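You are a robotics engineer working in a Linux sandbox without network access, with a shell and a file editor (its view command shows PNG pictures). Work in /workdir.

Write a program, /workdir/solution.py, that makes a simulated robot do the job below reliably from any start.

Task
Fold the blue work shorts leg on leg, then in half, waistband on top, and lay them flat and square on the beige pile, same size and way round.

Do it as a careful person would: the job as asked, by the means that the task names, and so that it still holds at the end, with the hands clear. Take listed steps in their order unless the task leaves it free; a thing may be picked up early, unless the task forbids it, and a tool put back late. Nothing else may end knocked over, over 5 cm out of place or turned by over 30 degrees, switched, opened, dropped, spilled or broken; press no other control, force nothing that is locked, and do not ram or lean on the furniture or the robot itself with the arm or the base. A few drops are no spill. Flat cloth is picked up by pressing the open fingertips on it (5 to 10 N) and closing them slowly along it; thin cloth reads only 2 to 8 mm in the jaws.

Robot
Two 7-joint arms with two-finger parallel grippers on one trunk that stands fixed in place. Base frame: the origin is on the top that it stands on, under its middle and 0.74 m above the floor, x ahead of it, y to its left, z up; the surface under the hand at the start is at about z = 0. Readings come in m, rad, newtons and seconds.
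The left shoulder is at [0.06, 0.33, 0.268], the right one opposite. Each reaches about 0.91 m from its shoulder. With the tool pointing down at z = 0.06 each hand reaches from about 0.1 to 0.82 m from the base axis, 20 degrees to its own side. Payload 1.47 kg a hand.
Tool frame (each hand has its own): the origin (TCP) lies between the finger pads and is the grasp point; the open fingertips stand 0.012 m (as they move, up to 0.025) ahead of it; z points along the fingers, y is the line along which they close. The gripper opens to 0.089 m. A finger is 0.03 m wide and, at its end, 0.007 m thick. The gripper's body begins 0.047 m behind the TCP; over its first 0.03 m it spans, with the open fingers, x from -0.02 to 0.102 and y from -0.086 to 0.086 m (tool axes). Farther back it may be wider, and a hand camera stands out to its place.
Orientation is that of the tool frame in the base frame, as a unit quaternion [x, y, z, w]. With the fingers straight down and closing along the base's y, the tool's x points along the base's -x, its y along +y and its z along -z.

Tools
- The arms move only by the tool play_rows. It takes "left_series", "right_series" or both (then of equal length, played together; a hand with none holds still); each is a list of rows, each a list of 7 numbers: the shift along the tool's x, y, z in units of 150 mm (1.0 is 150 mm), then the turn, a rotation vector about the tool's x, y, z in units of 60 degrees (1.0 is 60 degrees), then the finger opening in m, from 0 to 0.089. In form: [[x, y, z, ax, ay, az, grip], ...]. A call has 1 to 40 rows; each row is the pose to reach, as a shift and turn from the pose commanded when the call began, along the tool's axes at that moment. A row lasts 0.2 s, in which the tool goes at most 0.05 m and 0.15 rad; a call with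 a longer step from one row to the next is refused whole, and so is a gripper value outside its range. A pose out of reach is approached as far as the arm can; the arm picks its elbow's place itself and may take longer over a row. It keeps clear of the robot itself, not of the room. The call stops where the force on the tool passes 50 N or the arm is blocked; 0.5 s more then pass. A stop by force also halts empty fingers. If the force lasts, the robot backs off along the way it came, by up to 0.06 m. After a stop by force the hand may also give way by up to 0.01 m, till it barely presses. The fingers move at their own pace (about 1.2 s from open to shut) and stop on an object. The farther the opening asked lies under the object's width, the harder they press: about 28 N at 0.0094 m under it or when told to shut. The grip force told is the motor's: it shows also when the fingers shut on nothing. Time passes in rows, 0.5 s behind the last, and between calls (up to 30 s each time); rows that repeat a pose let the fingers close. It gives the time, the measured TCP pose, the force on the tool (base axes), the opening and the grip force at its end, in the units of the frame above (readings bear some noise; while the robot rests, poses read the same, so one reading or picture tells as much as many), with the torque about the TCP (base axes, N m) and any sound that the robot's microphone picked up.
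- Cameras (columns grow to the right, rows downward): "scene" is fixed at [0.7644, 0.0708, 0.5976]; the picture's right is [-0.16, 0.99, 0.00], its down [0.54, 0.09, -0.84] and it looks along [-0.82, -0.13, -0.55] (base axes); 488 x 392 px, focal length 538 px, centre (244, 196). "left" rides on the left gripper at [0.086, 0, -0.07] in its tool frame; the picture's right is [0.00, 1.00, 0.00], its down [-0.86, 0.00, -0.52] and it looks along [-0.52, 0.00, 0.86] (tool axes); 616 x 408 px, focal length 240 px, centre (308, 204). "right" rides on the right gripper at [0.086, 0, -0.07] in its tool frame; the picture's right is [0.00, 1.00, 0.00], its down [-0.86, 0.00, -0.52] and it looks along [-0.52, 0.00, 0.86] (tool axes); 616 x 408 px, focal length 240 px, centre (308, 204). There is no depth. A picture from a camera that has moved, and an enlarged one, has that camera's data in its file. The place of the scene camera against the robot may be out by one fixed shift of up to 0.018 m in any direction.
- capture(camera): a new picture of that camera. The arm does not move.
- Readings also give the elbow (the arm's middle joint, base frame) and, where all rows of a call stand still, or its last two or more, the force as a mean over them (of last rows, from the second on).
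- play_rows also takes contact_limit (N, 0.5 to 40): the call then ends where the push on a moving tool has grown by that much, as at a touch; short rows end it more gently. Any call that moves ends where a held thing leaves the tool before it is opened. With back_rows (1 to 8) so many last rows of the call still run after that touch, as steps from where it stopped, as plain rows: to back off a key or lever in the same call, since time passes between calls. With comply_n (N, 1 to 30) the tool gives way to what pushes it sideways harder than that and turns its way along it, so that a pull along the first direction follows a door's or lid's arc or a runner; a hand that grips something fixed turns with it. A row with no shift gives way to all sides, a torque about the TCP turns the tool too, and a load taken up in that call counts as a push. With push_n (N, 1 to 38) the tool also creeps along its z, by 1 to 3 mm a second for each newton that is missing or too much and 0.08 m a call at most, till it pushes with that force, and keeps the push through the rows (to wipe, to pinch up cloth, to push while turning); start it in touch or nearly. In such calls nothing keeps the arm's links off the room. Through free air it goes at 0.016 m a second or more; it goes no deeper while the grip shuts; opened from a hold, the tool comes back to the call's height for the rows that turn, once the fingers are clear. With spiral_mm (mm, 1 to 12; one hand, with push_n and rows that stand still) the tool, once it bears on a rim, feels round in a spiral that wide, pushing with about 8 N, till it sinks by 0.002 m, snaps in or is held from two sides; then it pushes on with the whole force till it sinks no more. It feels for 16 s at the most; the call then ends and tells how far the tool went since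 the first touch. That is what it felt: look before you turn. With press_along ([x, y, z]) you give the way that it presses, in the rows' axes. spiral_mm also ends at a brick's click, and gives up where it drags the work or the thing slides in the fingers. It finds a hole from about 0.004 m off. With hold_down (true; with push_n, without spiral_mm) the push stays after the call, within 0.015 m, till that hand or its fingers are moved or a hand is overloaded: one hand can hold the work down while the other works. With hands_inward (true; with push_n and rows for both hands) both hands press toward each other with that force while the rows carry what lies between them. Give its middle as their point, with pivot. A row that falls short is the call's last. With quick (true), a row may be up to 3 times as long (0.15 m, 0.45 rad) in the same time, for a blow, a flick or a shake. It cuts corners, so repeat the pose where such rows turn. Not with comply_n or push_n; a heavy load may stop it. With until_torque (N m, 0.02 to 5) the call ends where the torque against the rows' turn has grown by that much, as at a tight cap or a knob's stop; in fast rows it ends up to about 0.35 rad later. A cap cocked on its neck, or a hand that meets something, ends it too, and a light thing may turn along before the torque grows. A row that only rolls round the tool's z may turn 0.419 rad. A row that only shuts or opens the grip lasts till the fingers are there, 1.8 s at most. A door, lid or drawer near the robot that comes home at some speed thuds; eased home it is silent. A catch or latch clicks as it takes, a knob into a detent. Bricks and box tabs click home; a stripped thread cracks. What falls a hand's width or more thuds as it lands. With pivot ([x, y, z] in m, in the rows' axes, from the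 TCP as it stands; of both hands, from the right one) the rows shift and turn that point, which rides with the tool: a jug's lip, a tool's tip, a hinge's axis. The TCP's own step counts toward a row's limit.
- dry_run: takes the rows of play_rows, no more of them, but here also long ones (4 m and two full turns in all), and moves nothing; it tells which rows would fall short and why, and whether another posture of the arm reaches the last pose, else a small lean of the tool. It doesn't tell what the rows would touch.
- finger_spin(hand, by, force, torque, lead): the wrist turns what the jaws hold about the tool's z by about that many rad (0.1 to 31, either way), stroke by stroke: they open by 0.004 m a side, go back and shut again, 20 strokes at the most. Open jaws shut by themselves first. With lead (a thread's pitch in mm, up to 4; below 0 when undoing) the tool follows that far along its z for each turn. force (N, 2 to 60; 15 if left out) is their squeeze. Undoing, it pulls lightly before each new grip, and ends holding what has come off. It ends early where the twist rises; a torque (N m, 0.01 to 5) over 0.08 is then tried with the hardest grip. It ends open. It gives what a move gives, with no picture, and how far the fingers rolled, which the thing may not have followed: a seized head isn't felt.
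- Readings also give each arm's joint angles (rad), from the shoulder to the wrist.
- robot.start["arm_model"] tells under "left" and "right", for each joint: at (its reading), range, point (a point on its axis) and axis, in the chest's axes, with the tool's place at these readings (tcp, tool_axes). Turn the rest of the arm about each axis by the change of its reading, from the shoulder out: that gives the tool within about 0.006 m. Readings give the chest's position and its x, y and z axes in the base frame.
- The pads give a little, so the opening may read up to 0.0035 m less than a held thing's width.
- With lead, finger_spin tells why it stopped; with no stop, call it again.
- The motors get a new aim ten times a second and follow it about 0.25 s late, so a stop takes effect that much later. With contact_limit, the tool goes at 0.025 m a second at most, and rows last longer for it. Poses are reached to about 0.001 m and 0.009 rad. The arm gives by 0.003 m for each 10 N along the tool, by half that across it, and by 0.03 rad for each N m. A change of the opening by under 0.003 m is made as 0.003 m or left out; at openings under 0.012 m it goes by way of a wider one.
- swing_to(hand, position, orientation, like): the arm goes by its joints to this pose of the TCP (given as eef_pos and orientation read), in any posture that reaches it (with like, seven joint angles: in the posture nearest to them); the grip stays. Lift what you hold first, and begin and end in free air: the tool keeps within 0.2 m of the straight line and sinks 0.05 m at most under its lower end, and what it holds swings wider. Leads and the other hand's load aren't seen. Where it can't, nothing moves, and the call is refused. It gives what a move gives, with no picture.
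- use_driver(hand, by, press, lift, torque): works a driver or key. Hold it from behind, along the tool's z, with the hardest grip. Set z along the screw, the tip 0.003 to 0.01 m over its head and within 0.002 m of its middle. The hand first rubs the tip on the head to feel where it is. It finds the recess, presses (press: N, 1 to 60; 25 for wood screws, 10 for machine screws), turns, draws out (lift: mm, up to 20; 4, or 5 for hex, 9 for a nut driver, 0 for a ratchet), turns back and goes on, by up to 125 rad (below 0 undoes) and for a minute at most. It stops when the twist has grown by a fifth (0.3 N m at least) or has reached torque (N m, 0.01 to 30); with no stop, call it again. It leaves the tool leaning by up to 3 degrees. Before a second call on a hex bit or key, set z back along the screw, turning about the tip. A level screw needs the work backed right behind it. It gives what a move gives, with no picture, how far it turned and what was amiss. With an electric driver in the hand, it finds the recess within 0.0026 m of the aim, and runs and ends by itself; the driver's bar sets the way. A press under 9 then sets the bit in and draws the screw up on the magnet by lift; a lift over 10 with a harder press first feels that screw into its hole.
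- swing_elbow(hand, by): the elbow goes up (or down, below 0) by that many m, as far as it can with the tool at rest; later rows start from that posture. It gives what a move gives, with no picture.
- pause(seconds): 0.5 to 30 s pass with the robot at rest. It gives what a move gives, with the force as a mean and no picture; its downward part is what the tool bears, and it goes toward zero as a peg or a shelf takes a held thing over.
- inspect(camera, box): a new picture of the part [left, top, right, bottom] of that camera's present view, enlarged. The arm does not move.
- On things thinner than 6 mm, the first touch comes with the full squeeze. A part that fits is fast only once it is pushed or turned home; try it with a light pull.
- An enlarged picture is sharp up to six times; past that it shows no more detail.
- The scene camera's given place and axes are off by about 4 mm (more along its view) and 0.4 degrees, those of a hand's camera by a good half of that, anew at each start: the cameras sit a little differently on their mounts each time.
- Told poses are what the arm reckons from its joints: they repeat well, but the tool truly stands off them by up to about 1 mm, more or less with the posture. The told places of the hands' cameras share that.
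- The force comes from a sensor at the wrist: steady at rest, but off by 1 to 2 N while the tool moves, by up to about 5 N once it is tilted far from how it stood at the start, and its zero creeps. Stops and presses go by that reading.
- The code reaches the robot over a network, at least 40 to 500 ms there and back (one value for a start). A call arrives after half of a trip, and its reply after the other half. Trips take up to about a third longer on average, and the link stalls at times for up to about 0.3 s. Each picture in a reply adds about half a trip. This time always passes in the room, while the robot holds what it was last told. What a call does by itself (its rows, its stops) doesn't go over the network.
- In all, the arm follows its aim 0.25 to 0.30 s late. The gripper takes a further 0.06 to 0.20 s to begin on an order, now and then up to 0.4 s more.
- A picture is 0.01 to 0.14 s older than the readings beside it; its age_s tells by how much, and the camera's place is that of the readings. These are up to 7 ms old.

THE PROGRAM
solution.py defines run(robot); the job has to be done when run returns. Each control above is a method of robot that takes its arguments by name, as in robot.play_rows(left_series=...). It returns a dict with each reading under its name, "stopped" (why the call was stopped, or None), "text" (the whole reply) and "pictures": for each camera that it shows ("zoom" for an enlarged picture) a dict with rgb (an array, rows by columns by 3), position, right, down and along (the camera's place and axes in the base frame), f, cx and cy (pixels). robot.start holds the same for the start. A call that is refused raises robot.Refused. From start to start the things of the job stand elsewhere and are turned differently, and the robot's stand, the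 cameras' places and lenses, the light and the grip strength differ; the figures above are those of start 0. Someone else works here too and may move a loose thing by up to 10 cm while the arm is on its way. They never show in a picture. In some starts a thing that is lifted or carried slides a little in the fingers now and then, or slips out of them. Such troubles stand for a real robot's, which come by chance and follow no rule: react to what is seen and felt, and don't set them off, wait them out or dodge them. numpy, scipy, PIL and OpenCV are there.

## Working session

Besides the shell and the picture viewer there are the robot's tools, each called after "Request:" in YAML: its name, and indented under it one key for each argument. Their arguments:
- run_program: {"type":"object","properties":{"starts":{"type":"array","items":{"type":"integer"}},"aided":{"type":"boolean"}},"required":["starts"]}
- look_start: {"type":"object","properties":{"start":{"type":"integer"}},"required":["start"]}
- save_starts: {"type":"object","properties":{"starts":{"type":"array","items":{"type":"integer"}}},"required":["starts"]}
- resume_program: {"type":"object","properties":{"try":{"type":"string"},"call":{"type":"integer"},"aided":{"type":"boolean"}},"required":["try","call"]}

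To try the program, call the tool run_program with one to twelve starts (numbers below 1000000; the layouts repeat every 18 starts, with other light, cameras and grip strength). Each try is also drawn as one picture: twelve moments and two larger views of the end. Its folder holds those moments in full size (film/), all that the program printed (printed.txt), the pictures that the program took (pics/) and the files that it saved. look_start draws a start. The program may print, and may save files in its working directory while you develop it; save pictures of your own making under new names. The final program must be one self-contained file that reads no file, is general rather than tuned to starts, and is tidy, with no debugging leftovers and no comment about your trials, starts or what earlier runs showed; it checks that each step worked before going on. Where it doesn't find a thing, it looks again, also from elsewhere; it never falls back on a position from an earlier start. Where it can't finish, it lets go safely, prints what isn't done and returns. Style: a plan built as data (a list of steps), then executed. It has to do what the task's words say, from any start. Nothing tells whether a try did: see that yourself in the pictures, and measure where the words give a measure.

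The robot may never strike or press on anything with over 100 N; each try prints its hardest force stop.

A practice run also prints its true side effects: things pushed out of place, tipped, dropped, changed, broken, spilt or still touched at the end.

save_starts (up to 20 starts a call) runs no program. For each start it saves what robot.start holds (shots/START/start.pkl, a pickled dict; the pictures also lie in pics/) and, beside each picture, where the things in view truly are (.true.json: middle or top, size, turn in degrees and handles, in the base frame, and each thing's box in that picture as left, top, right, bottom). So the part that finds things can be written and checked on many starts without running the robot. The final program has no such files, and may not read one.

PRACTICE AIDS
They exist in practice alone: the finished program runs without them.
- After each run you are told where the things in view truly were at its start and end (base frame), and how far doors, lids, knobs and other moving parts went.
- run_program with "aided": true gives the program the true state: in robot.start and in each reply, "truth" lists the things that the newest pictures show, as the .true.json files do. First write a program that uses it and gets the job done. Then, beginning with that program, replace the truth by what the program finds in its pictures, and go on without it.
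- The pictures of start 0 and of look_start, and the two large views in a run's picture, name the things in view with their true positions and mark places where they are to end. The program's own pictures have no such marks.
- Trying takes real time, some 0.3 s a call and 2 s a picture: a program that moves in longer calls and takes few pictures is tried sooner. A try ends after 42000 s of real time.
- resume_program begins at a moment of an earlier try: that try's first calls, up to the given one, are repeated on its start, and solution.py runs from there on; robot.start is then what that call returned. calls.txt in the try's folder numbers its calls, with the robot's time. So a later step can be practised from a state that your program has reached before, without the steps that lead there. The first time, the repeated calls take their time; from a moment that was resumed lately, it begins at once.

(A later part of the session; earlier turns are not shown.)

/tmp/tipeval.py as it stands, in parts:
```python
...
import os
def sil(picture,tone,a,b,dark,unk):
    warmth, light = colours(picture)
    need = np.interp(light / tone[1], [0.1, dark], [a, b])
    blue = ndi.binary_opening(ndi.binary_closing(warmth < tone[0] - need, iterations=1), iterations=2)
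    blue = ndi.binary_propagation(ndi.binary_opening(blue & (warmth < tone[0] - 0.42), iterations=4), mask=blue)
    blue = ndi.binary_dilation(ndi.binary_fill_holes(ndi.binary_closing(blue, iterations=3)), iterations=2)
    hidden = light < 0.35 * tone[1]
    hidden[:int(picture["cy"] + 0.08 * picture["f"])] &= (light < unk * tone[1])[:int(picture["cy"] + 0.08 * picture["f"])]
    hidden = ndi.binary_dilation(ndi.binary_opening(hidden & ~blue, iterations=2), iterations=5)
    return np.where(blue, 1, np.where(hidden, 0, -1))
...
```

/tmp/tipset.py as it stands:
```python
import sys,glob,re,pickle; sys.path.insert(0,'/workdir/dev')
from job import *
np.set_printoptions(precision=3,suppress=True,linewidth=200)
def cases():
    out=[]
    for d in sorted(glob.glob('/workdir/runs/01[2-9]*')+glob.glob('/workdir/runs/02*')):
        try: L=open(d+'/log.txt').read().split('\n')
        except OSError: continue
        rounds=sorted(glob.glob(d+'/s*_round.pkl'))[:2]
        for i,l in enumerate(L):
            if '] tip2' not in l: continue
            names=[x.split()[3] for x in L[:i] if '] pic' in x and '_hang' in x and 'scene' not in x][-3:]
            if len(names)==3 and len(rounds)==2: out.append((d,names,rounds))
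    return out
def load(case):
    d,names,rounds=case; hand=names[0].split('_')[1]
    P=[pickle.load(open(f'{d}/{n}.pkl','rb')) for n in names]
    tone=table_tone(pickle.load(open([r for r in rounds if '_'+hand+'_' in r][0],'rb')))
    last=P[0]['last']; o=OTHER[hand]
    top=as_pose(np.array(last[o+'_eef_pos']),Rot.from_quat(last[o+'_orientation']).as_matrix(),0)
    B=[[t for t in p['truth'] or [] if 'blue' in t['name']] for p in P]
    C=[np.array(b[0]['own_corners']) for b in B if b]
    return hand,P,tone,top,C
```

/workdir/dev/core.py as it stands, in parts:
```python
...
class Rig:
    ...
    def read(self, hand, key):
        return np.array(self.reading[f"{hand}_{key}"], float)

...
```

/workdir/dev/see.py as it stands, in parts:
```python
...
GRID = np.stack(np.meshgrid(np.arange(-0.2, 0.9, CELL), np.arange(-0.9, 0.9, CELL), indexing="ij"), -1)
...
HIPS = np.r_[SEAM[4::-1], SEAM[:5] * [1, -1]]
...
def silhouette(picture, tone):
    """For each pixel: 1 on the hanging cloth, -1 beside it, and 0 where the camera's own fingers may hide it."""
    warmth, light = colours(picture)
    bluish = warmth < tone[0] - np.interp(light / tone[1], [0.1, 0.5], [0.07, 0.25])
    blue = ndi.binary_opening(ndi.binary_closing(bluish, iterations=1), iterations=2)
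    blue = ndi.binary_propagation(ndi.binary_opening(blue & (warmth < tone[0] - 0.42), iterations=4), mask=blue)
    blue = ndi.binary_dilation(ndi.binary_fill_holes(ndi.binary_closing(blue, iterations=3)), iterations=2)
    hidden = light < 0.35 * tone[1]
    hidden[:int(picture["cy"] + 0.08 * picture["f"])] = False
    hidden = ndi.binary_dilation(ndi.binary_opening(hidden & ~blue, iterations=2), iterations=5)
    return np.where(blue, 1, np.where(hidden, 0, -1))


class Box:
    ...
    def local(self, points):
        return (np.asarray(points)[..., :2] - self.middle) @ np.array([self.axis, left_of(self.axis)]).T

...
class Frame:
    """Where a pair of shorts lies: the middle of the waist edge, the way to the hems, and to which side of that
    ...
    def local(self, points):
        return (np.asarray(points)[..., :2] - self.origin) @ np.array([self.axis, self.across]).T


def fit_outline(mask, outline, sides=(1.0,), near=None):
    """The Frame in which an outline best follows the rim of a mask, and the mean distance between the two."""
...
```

View /tmp/m.png

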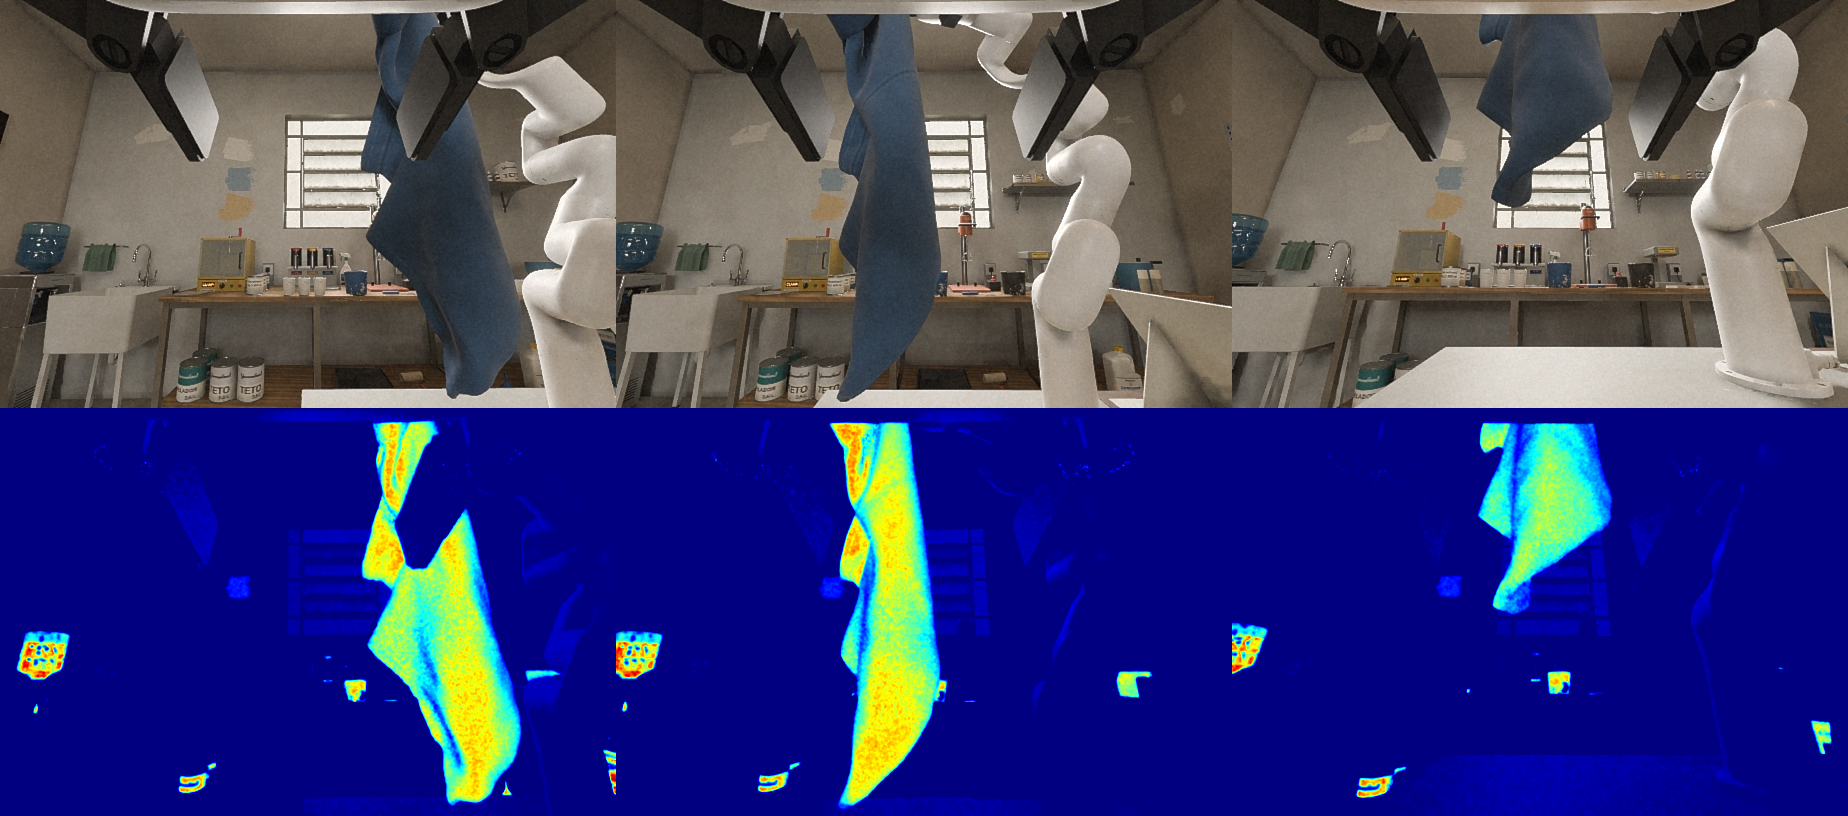

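```bash
cd /tmp; sed -i 's/def sil(picture,tone,a,b,dark,unk):/def sil(picture,tone,a,b,dark,unk,seed=0.42):/; s/(warmth < tone\[0\] - 0.42), iterations=4/(warmth < tone[0] - seed), iterations=4/' tipeval.py; time V="[(0.07,0.25,0.5,0.0,0.42),(0.07,0.25,0.5,0.0,0.3),(0.07,0.2,0.5,0.0,0.3),(0.07,0.18,0.5,0.0,0.26),(0.07,0.15,0.5,0.0,0.3)]" K=2 python3 tipeval.py
```

```text
(0.07, 0.25, 0.5, 0.0, 0.42) score [0.019 0.03  0.048 0.064] n>.04 14 z [-0.012 -0.002  0.004  0.013  0.028] x [-0.029 -0.008  0.022] y [-0.042 -0.007  0.06 ]
(0.07, 0.25, 0.5, 0.0, 0.3) score [0.019 0.028 0.046 0.057] n>.04 13 z [-0.012 -0.001  0.004  0.012  0.022] x [-0.029 -0.008  0.022] y [-0.042 -0.007  0.06 ]
(0.07, 0.2, 0.5, 0.0, 0.3) score [0.019 0.028 0.046 0.057] n>.04 13 z [-0.012 -0.002  0.004  0.012  0.022] x [-0.029 -0.008  0.021] y [-0.042 -0.007  0.059]
(0.07, 0.18, 0.5, 0.0, 0.26) score [0.019 0.028 0.046 0.057] n>.04 13 z [-0.012 -0.003  0.004  0.012  0.022] x [-0.03  -0.008  0.021] y [-0.041 -0.007  0.059]
(0.07, 0.15, 0.5, 0.0, 0.3) score [0.019 0.025 0.043 0.057] n>.04 13 z [-0.012 -0.003  0.003  0.012  0.022] x [-0.03  -0.008  0.021] y [-0.038 -0.008  0.059]
018_start169/s043 [-0.019  0.054  0.015] [-0.019  0.053  0.015]
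020_start230/s029 [-0.03   0.054  0.004] [-0.03   0.053  0.004]
013_start160/s026 [-0.014  0.067  0.018] [-0.014  0.067  0.018]
012_start140/s026 [ 0.024 -0.052  0.022] [ 0.023 -0.052  0.022]
012_start129/s030 [ 0.019  0.084 -0.01 ] [ 0.019  0.084 -0.01 ]
018_start209/s104 [ 0.041  0.06  -0.001] [ 0.041  0.058 -0.001]
018_start204/s108 [-0.018 -0.094 -0.001] [-0.018 -0.095 -0.001]
012_start126/s047 [-0.025  0.075  0.016] [-0.025  0.075  0.016]
019_start191/s145 [ 0.026 -0.075 -0.011] [ 0.027 -0.073 -0.016]
018_start206/s045 [ 0.021 -0.03   0.03 ] [ 0.02  -0.034  0.03 ]
018_start204/s131 [-0.019  0.06   0.031] [-0.019  0.06   0.031]
019_start187/s126 [-0.064 -0.021  0.007] [-0.064 -0.022  0.007]
019_start207/s125 [-0.024  0.134  0.032] [-0.024  0.133  0.032]
012_start126/s037 [-0.028 -0.098 -0.069] [-0.028 -0.099 -0.069]
real	0m44.745s
user	1m23.659s
sys	0m2.223s
```

```bash
cd /workdir; python3 - <<'E'
p='/workdir/dev/see.py'; s=open(p).read()
s=s.replace("[0.1, 0.5], [0.07, 0.25])","[0.1, 0.5], [0.07, 0.2])").replace("blue & (warmth < tone[0] - 0.42), iterations=4)","blue & (warmth < tone[0] - 0.3), iterations=4)")
open(p,'w').write(s)
E
grep -E "\] (==|corner|hem|strip|edges|covered|TROUBLE|result|fit|place|hips|span|took|pinch)|leant|hardest|out of reach" runs/020_start217/log.txt | cut -c1-260; python3 /tmp/strip.py 020_start217 020_start230 020_start231
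```

```text
[0 t0.0] == look_round
[5 t12.2] == hang_by_hems
[9 t22.2] pinch {'right': (array([0.347, 0.076, 0.034]), array([ 1.3, -1.7,  7.4]), np.float64(8.0))}
[18 t43.1] took 4.0
[18 t43.1] span 0.4699718927765787
[28 t63.3] took 2.8
[28 t63.3] span 0.5805322471663396
[38 t88.2] took 2.8
[38 t88.2] span 0.6242240383067604
[38 t88.2] == spread_by_hems
[38 t88.2] place 0.5557603022382891 [ 0.19 -0.15] 0.0
[54 t119.8] hips 0.001577239137189096 (array([ 0.522, -0.147]), np.float64(-3.130433738722285))
[54 t119.8] == lay_by_waist
[54 t119.8] hips 0.001577239137189096 (array([ 0.522, -0.147]), np.float64(-3.130433738722285))
[54 t119.8] corner [0.002 0.179]
[54 t119.8] corner [ 0.004 -0.178]
[57 t135.7] pinch {'left': (array([0.498, 0.023, 0.029]), array([-2.1, -0.7,  7.1]), np.float64(8.0)), 'right': (array([ 0.502, -0.318,  0.028]), array([ 0.1, -0.2,  8.2]), np.float64(6.0))}
[57 t135.7] place 0.40997678510836977 [ 0.205 -0.   ] -0.3490658503988659
[71 t166.2] hips 0.0018937105521341978 (array([0.166, 0.008]), np.float64(-0.3400164742576095))
[71 t166.2] covered 0.996996996996997 [-0.258  0.262]
[71 t166.2] == fold_legs
[71 t166.2] corner [ 0.006 -0.178]
[71 t166.2] corner [0.011 0.181]
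[75 t185.6] pinch {'right': (array([ 0.133, -0.151,  0.029]), array([-0.7, -0.2,  8.1]), np.float64(2.8))}
[83 t199.6] hem [ 0.278 -0.265] [0.465 0.298] [0.267 0.259]
[87 t212.0] pinch {'right': (array([ 0.347, -0.316,  0.027]), array([0.3, 1.6, 5.9]), np.float64(4.0))}
[95 t228.7] strip 0.006211109068130298 (array([0.012, 0.007]), np.float64(0.005109027321395843))
[95 t228.7] TROUBLE the legs do not lie on each other
[95 t228.7] == recover
[99 t233.0] hips 0.019204156359544925 (array([0.403, 0.179]), np.float64(-1.541517555974325))
[99 t233.0] == hang_by_hems
[103 t244.6] pinch {'right': (array([0.204, 0.032, 0.031]), array([ 1.6, -1.3,  7.7]), np.float64(4.0))}
[112 t267.2] took 3.6
[112 t267.2] span 0.5575545354492241
[122 t292.0] took 3.6
[122 t292.0] span 0.6241853010124477
[122 t292.0] == spread_by_hems
[122 t292.0] place 0.5557603022382891 [ 0.19 -0.15] 0.0
[136 t321.8] hips 0.025770805797266157 (array([ 0.403, -0.361]), np.float64(2.0613309154017188))
[136 t321.8] TROUBLE the waistband does not lie flat
020_start217/s070_right_waist.pkl [[0.46, -0.29], [0.377, 0.271], [0.018, 0.187], [0.01, -0.181], [-0.003, -0.003]] 0.034
020_start217/s082_right_legs.pkl [[0.283, -0.274], [0.378, 0.274], [0.01, 0.172], [0.021, 0.097], [-0.007, -0.019]] 0.036
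020_start217/s094_right_legs.pkl [[0.409, 0.297], [0.363, 0.285], [0.017, 0.174], [0.038, 0.164], [0.012, 0.012]] 0.05
020_start230/s071_right_waist.pkl [[0.355, -0.248], [0.43, 0.306], [0.013, 0.193], [0.016, -0.183], [-0.006, -0.001]] 0.041
020_start230/s083_right_legs.pkl [[0.214, -0.237], [0.43, 0.302], [0.01, 0.182], [0.027, 0.199], [-0.009, 0.023]] 0.04
020_start230/s093_right_legs.pkl [[0.444, 0.289], [0.427, 0.306], [0.013, 0.181], [0.03, 0.198], [-0.001, 0.018]] 0.049
020_start231/s075_right_waist.pkl [[0.361, -0.288], [0.416, 0.295], [0.034, 0.184], [0.007, -0.174], [-0.008, -0.002]] 0.028
020_start231/s085_right_legs.pkl [[0.22, -0.26], [0.419, 0.295], [0.004, 0.176], [0.003, 0.163], [-0.01, 0.024]] 0.036
020_start231/s097_right_legs.pkl [[0.439, 0.287], [0.413, 0.295], [0.007, 0.176], [0.013, 0.187], [-0.01, 0.022]] 0.041
```

View /tmp/m.png

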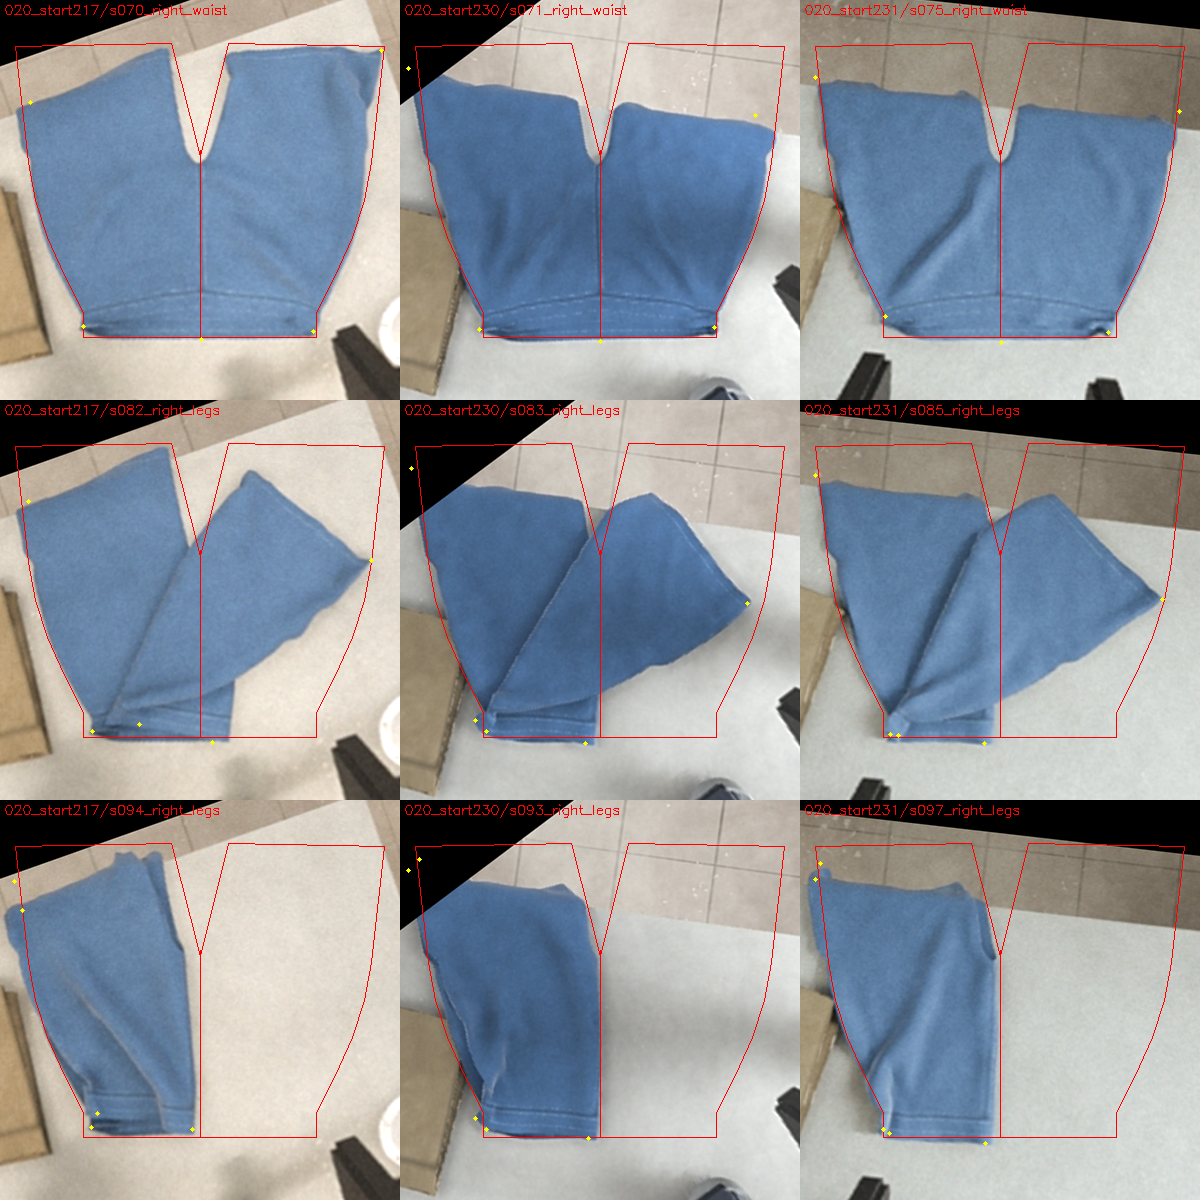

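```bash
cd /workdir; cat /tmp/strip.py; cat > /tmp/legs.py <<'E'
import sys,glob,re,pickle; sys.path.insert(0,'/workdir/dev')
from job import *
np.set_printoptions(precision=3,suppress=True,linewidth=200)
for d in sorted(glob.glob('/workdir/runs/01[5-9]*')+glob.glob('/workdir/runs/02*')):
    try: L=open(d+'/log.txt').read().split('\n')
    except OSError: continue
    for i,l in enumerate(L):
        if '== fold_legs' not in l: continue
        rest=[]
        for x in L[i+1:]:
            if '] ==' in x: break
            rest.append(x)
        pin=[x for x in rest if '] pinch' in x]
        pics=[x.split()[3] for x in rest if '] pic' in x]
        st=[x for x in rest if '] strip' in x]
        n=int(l[1:].split()[0])
        try: S=pickle.load(open(f'{d}/state{n:03d}.pk','rb'))
        except OSError: continue
        hips,_=fit_outline(S['mask'],HIPS); f=Frame(hips.origin,hips.angle,S['pile'].side)
        sv=[int(x[1:].split()[0]) for x in rest if '] survey' in x]
        out=[]
        for k in sv[:2]:
            m=pickle.load(open(f'{d}/state{k:03d}.pk','rb'))['mask']; loc=f.local(GRID[m]); a=loc[abs(loc[:,0]-0.015)<0.008,1]
            out.append(np.percentile(a,[0.5,99.5]) if len(a) else None)
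        print(d[14:],np.round(f.origin,2),round(math.degrees(f.angle)),[re.findall(r'float64\(([\d.]+)\)',p)[0] for p in pin],re.findall(r'array\(\[(.*?)\]',pin[0])[0] if pin else '',out,st and st[0].split()[3][:6])
E
python3 /tmp/legs.py
```

```text
import sys,glob,pickle; sys.path.insert(0,'/workdir/dev')
from job import *
np.set_printoptions(precision=3,suppress=True,linewidth=200)
ims=[]
for run in sys.argv[1:]:
    d='/workdir/runs/'+run
    S=[(int(f[-6:-3]),pickle.load(open(f,'rb'))) for f in sorted(glob.glob(d+'/state*.pk'))]
    free=S[0][1]['free']
    allp=[f for f in sorted(glob.glob(d+'/s*.pkl')) if '_'+free+'_' in f]
    for i,f0 in enumerate(allp[:-2]):
      if not(f0.endswith('_waist.pkl') and allp[i+1].endswith('_legs.pkl') and allp[i+2].endswith('_legs.pkl')): continue
      n=int(allp[i+1].split('/')[-1][1:4]); F=[s for k,s in S if k>=n][0]['shorts']
      for f in allp[i:i+3]:
        p=pickle.load(open(f,'rb')); N=400; r=0.64/N
        u=0.54-r*np.arange(N); w=0.32-r*np.arange(N); W=F.at(np.stack(np.meshgrid(u,w,indexing='ij'),-1))
        px=project(p,np.dstack([W,np.full(W.shape[:2],0.008)])).astype(np.float32)
        im=cv2.remap(np.asarray(p['rgb']),px,None,cv2.INTER_CUBIC); im=np.clip(im*(210/np.percentile(im[...,2],90)),0,255).astype(np.uint8)
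        pix=lambda q:(([0.54,0.32]-np.array(q))/r)[...,::-1].astype(np.int32)
        cv2.polylines(im,[pix(FLAT)],True,(255,0,0),1); cv2.polylines(im,[pix([(0,0),(0.3,0)])],True,(255,0,0),1)
        B=[t for t in p.get('truth') or [] if 'blue' in t['name']]
        if B:
            L=F.local(np.array(B[0]['own_corners']+[B[0]['neck']])); print(f[14:],L.round(3).tolist(),B[0]['top_z'])
            for c,n in zip(L,'HHWWN'): cv2.circle(im,tuple(map(int,pix(c))),2,(255,255,0),-1)
        cv2.putText(im,f[14:-4],(4,14),0,0.45,(255,0,0),1); ims.append(im)
n=len(ims)//3; im=np.hstack([np.vstack(ims[3*i:3*i+3]) for i in range(n)])[...,::-1]
if n>5: im=cv2.resize(im,None,fx=5/n,fy=5/n,interpolation=cv2.INTER_AREA)
cv2.imwrite('/tmp/m.png',im)
016_start162 [0.6  0.11] -170 ['4.8999999999999995', '3.0'] 0.552, 0.276, 0.028 [array([0.003, 0.182]), array([0.004, 0.179])] 0.0034
016_start164 [0.22 0.05] -41 ['8.8', '4.0']  0.132, -0.083,  0.028 [array([0.013, 0.176]), array([0.011, 0.176])] 0.0031
016_start165 [ 0.18 -0.3 ] -1 ['7.9', '4.3']  0.202, -0.46 ,  0.031 [array([-0.001,  0.182]), array([0.009, 0.183])] 0.0024
016_start166 [ 0.24 -0.21] -1 ['7.2', '3.6']  0.261, -0.373,  0.03  [array([0.013, 0.181]), array([0.011, 0.173])] 0.0032
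016_start178 [ 0.2  -0.21] 18 ['6.1000000000000005', '3.6']  0.267, -0.358,  0.029 [array([0.014, 0.176]), array([0.014, 0.181])] 0.0033
018_start169 [ 0.16 -0.28] -2 ['11.2', '4.0']  0.183, -0.451,  0.03  [array([0.01 , 0.197]), array([0.012, 0.195])] 0.0022
018_start198 [0.63 0.07] 178 ['8.0', '3.6'] 0.615, 0.237, 0.028 [array([0.007, 0.195]), array([0.007, 0.195])] 0.0015
018_start203 [ 0.21 -0.24] 5 ['4.0', '4.0']  0.25 , -0.412,  0.029 [array([0.014, 0.2  ]), array([0.016, 0.205])] 0.0045
018_start204 [ 0.18 -0.33] -3 ['5.2', '4.0']  0.195, -0.482,  0.029 [array([0.021, 0.204]), array([0.021, 0.199])] 0.0083
018_start204 [ 0.18 -0.33] -4 ['6.0', '4.0']  0.195, -0.486,  0.029 [array([0.02 , 0.201]), array([0.025, 0.209])] 0.0061
018_start206 [ 0.17 -0.32] -2 ['5.3', '3.6']  0.187, -0.498,  0.029 [array([0.021, 0.193]), array([0.039, 0.249])] 0.0070
018_start209 [ 0.18 -0.29] 4 ['6.4']  0.217, -0.46 ,  0.029 [array([0.022, 0.205])] []
018_start209 [ 0.18 -0.3 ] 3 ['5.3']  0.229, -0.471,  0.029 [array([0.023, 0.203])] []
019_start187 [ 0.16 -0.28] -1 ['10.9', '4.5']  0.182, -0.442,  0.03  [array([0.025, 0.185]), array([0.027, 0.182])] 0.0063
019_start187 [ 0.16 -0.29] 0 ['6.7', '3.8']  0.189, -0.457,  0.029 [array([0.038, 0.226]), array([0.045, 0.231])] 0.0035
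019_start191 [ 0.16 -0.29] -1 ['8.4', '3.6']  0.178, -0.446,  0.031 [array([0.008, 0.187]), array([0.013, 0.185])] 0.0047
019_start191 [ 0.14 -0.27] -8 ['6.8999999999999995', '3.6']  0.141, -0.433,  0.032 [array([-0.173,  0.172]), array([0.031, 0.142])] 0.0098
019_start207 [ 0.18 -0.29] -3 ['5.0', '3.3']  0.196, -0.458,  0.03  [array([0.016, 0.178]), array([0.018, 0.179])] 0.0055
019_start208 [ 0.23 -0.21] -1 ['5.2', '4.4']  0.252, -0.38 ,  0.029 [array([0.007, 0.194]), array([0.004, 0.187])] 0.0026
019_start211 [ 0.16 -0.28] -2 ['5.8999999999999995', '3.6']  0.179, -0.447,  0.03  [array([0.016, 0.186]), array([0.016, 0.201])] 0.0026
020_start217 [0.17 0.01] -19 ['2.8', '4.0']  0.133, -0.151,  0.029 [array([-0.045,  0.171]), array([0.014, 0.171])] 0.0062
020_start228 [ 0.22 -0.14] 8 ['7.5', '4.4']  0.263, -0.303,  0.031 [array([0.019, 0.19 ]), array([0.026, 0.217])] 0.0039
020_start230 [0.21 0.08] -37 ['6.0', '3.2']  0.131, -0.071,  0.028 [array([0.007, 0.195]), array([0.005, 0.184])] 0.0039
020_start231 [ 0.24 -0.29] 6 ['6.5', '3.4']  0.284, -0.447,  0.029 [array([0.015, 0.183]), array([0.015, 0.183])] 0.0032
020_start233 [ 0.25 -0.34] 9 ['7.2', '3.6']  0.302, -0.501,  0.028 [array([0.016, 0.194]), array([0.016, 0.2  ])] 0.0028
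```

```bash
cd /workdir; cat > /tmp/pw.py <<'E'
import sys,glob,re
for d in sorted(glob.glob('/workdir/runs/01[3-9]*')+glob.glob('/workdir/runs/02*')):
    try: L=open(d+'/log.txt').read().split('\n')
    except OSError: continue
    st='';out=[]
    for l in L:
        if '] ==' in l: st=l.split()[-1]
        if '] pinch' in l and st in('lay_by_waist','fold_onto_pile'): out.append((st[:4],[round(float(x),1) for x in re.findall(r'float64\(([\d.]+)\)',l)]))
        if '] covered' in l: out.append(round(float(l.split()[3]),3))
        if '] result' in l: out.append(l.split('result')[1])
        if 'TROUBLE' in l and st in('lay_by_waist','fold_onto_pile','check_result'): out.append(l.split('TROUBLE')[1][:40])
    print(d[14:],*out)
E
python3 /tmp/pw.py
```

```text
013_start144 ('lay_', [10.4, 6.5]) 0.816  the legs do not lie flat ('lay_', [4.3, 2.3])  the waistband does not lie flat
013_start146
013_start147 ('lay_', [4.3, 9.6]) 0.997
013_start148 ('lay_', [3.1, 3.1])  the waistband does not lie flat ('lay_', [3.1, 5.2]) 0.971 ('fold', [4.4, 10.9]) ('fold', [6.0, 10.4])  the shorts do not lie folded on the pil
013_start151  an end of the waistband is tucked in
013_start160 ('lay_', [2.8, 2.8]) 1.0 ('fold', [3.8, 9.5]) ('fold', [11.2, 9.5])  the shorts do not lie folded on the pil
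014_start127
015_start127
016_start162 ('lay_', [9.9, 4.6]) 0.952 ('fold', [10.6, 9.9])  [ 0.004  0.013 -0.01   0.004]
016_start164 ('lay_', [9.7, 9.2]) 1.0 ('fold', [9.9, 9.9])  [ 0.017  0.018 -0.005  0.012]
016_start165 ('lay_', [4.0, 4.0]) 1.0 ('fold', [9.7, 10.4])  [ 0.016  0.016 -0.02   0.009]
016_start166 ('lay_', [6.0, 9.2]) 1.0 ('fold', [10.8, 9.2])  [ 0.019  0.01  -0.003  0.011]
016_start169
016_start178 ('lay_', [5.5, 4.7]) 0.997 ('fold', [10.4, 10.4])  [ 0.012  0.018 -0.008  0.001]
018_start169 ('lay_', [8.0, 5.2]) 1.0 ('fold', [10.4, 11.2])  [-0.003 -0.002 -0.002 -0.011]
018_start198 ('lay_', [4.8, 10.9]) 0.97 ('fold', [8.3, 10.4])  [-0.016 -0.001 -0.004 -0.007]
018_start203 ('lay_', [7.7, 9.7]) 1.0 ('fold', [11.2, 7.3])  [-0.012  0.005  0.01  -0.01 ]
018_start204 ('lay_', [4.8, 7.6]) 1.0 ('lay_', [7.6, 5.6]) 1.0 ('fold', [10.4, 6.8])  [-0.003  0.017 -0.005  0.014]
018_start206 ('lay_', [4.8, 5.3]) 0.997 ('fold', [11.2, 10.0])  [ 0.004  0.007 -0.007  0.004]
018_start209 ('lay_', [6.4, 10.3]) 1.0 ('lay_', [5.3, 6.9]) 1.0
019_start187 ('lay_', [8.3, 4.8]) 1.0 ('lay_', [6.1, 6.1]) 1.0 ('fold', [12.8, 11.2])  [-0.003  0.001 -0.005 -0.002]
019_start191 ('lay_', [4.8, 6.0]) 1.0 ('fold', [8.4, 10.8])  [-0.015  0.002 -0.001 -0.021]  an edge of the shorts is 2.1 cm off the ('lay_', [5.1, 3.6]) 1.0
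019_start207 ('lay_', [7.3, 4.0]) 1.0
019_start208 ('lay_', [5.9, 4.8]) 1.0 ('fold', [8.1, 7.8])  [-0.004 -0.     0.004  0.005]
019_start210
019_start211 ('lay_', [4.3, 4.3]) 1.0 ('fold', [11.2, 10.6])  [-0.014 -0.001 -0.001 -0.011]
020_start217 ('lay_', [8.0, 6.0]) 0.997
020_start223
020_start228 ('lay_', [6.5, 9.6]) 0.996 ('fold', [10.9, 10.4])  [ 0.011  0.003 -0.009 -0.007]
020_start230 ('lay_', [7.1, 8.8]) 1.0 ('fold', [9.7, 12.5])  [-0.006 -0.007 -0.005 -0.004]
020_start231 ('lay_', [12.2, 8.7]) 1.0 ('fold', [9.5, 8.4])  [ 0.005  0.007 -0.004 -0.014]
020_start233 ('lay_', [5.7, 9.6]) 0.932  the legs do not lie flat ('lay_', [6.9, 7.2]) 0.996 ('fold', [13.2, 11.1])  [-0.006 -0.002  0.002 -0.01 ]
```

```bash
cd /workdir; cat > /tmp/pm.py <<'E'
import sys,glob,re,pickle
import numpy as np
np.set_printoptions(precision=3,suppress=True,linewidth=200)
for d in sorted(glob.glob('/workdir/runs/0*')):
    P=sorted(glob.glob(d+'/s*.pkl'))
    seq={}
    for f in P:
        try: p=pickle.load(open(f,'rb'))
        except Exception: continue
        for t in p.get('truth') or []:
            if 'blue' in t['name']: continue
            k=[x for x in ('top','middle') if x in t]
            if k: seq.setdefault(t['name'],[]).append(t[k[0]][:2])
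    for n,v in seq.items():
        v=np.array(v)
        if np.ptp(v,axis=0).max()>0.008: print(d[14:],n,np.ptp(v,axis=0))
E
python3 /tmp/pm.py; grep -h "TROUBLE" runs/01[2-9]*/log.txt runs/02*/log.txt | sed 's/.*TROUBLE//' | cut -c1-90 | sort | uniq -c | sort -rn
```

```text
     18  the waistband does not lie flat
     15  the beige pile is not in view
     15  stopped (left hand): the arm was blocked (forearm on something outside); the commanded po
      5  the legs do not lie on each other
      4  the cloth slipped out
      3  stopped in row 3 (left hand): the arm was blocked; the commanded pose is now the measured
      2  the shorts do not lie folded on the pile
      2  the legs do not lie flat
      2  stopped in row 3 (left hand): the arm was blocked (forearm on something outside); the com
      2  stopped in row 2 (left hand): the arm was blocked; the commanded pose is now the measured
      1  the pinch caught nothing
      1  the hem corners were not found
      1  stopped in row 7 (right hand): the held thing left the tool; the commanded pose is now th
      1  stopped in row 7 (left hand): the arm was blocked (hand on something outside); the comman
      1  stopped in row 4 (left hand): the arm was blocked; the commanded pose is now the measured
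      1  stopped in row 4 (left hand): the arm was blocked (forearm on something outside); the com
      1  stopped in row 12 (left hand): the held thing left the tool; the commanded pose is now th
      1  an end of the waistband is tucked in
      1  an edge of the shorts is 2.1 cm off the pile's
      1  a hand fell short of its place
```

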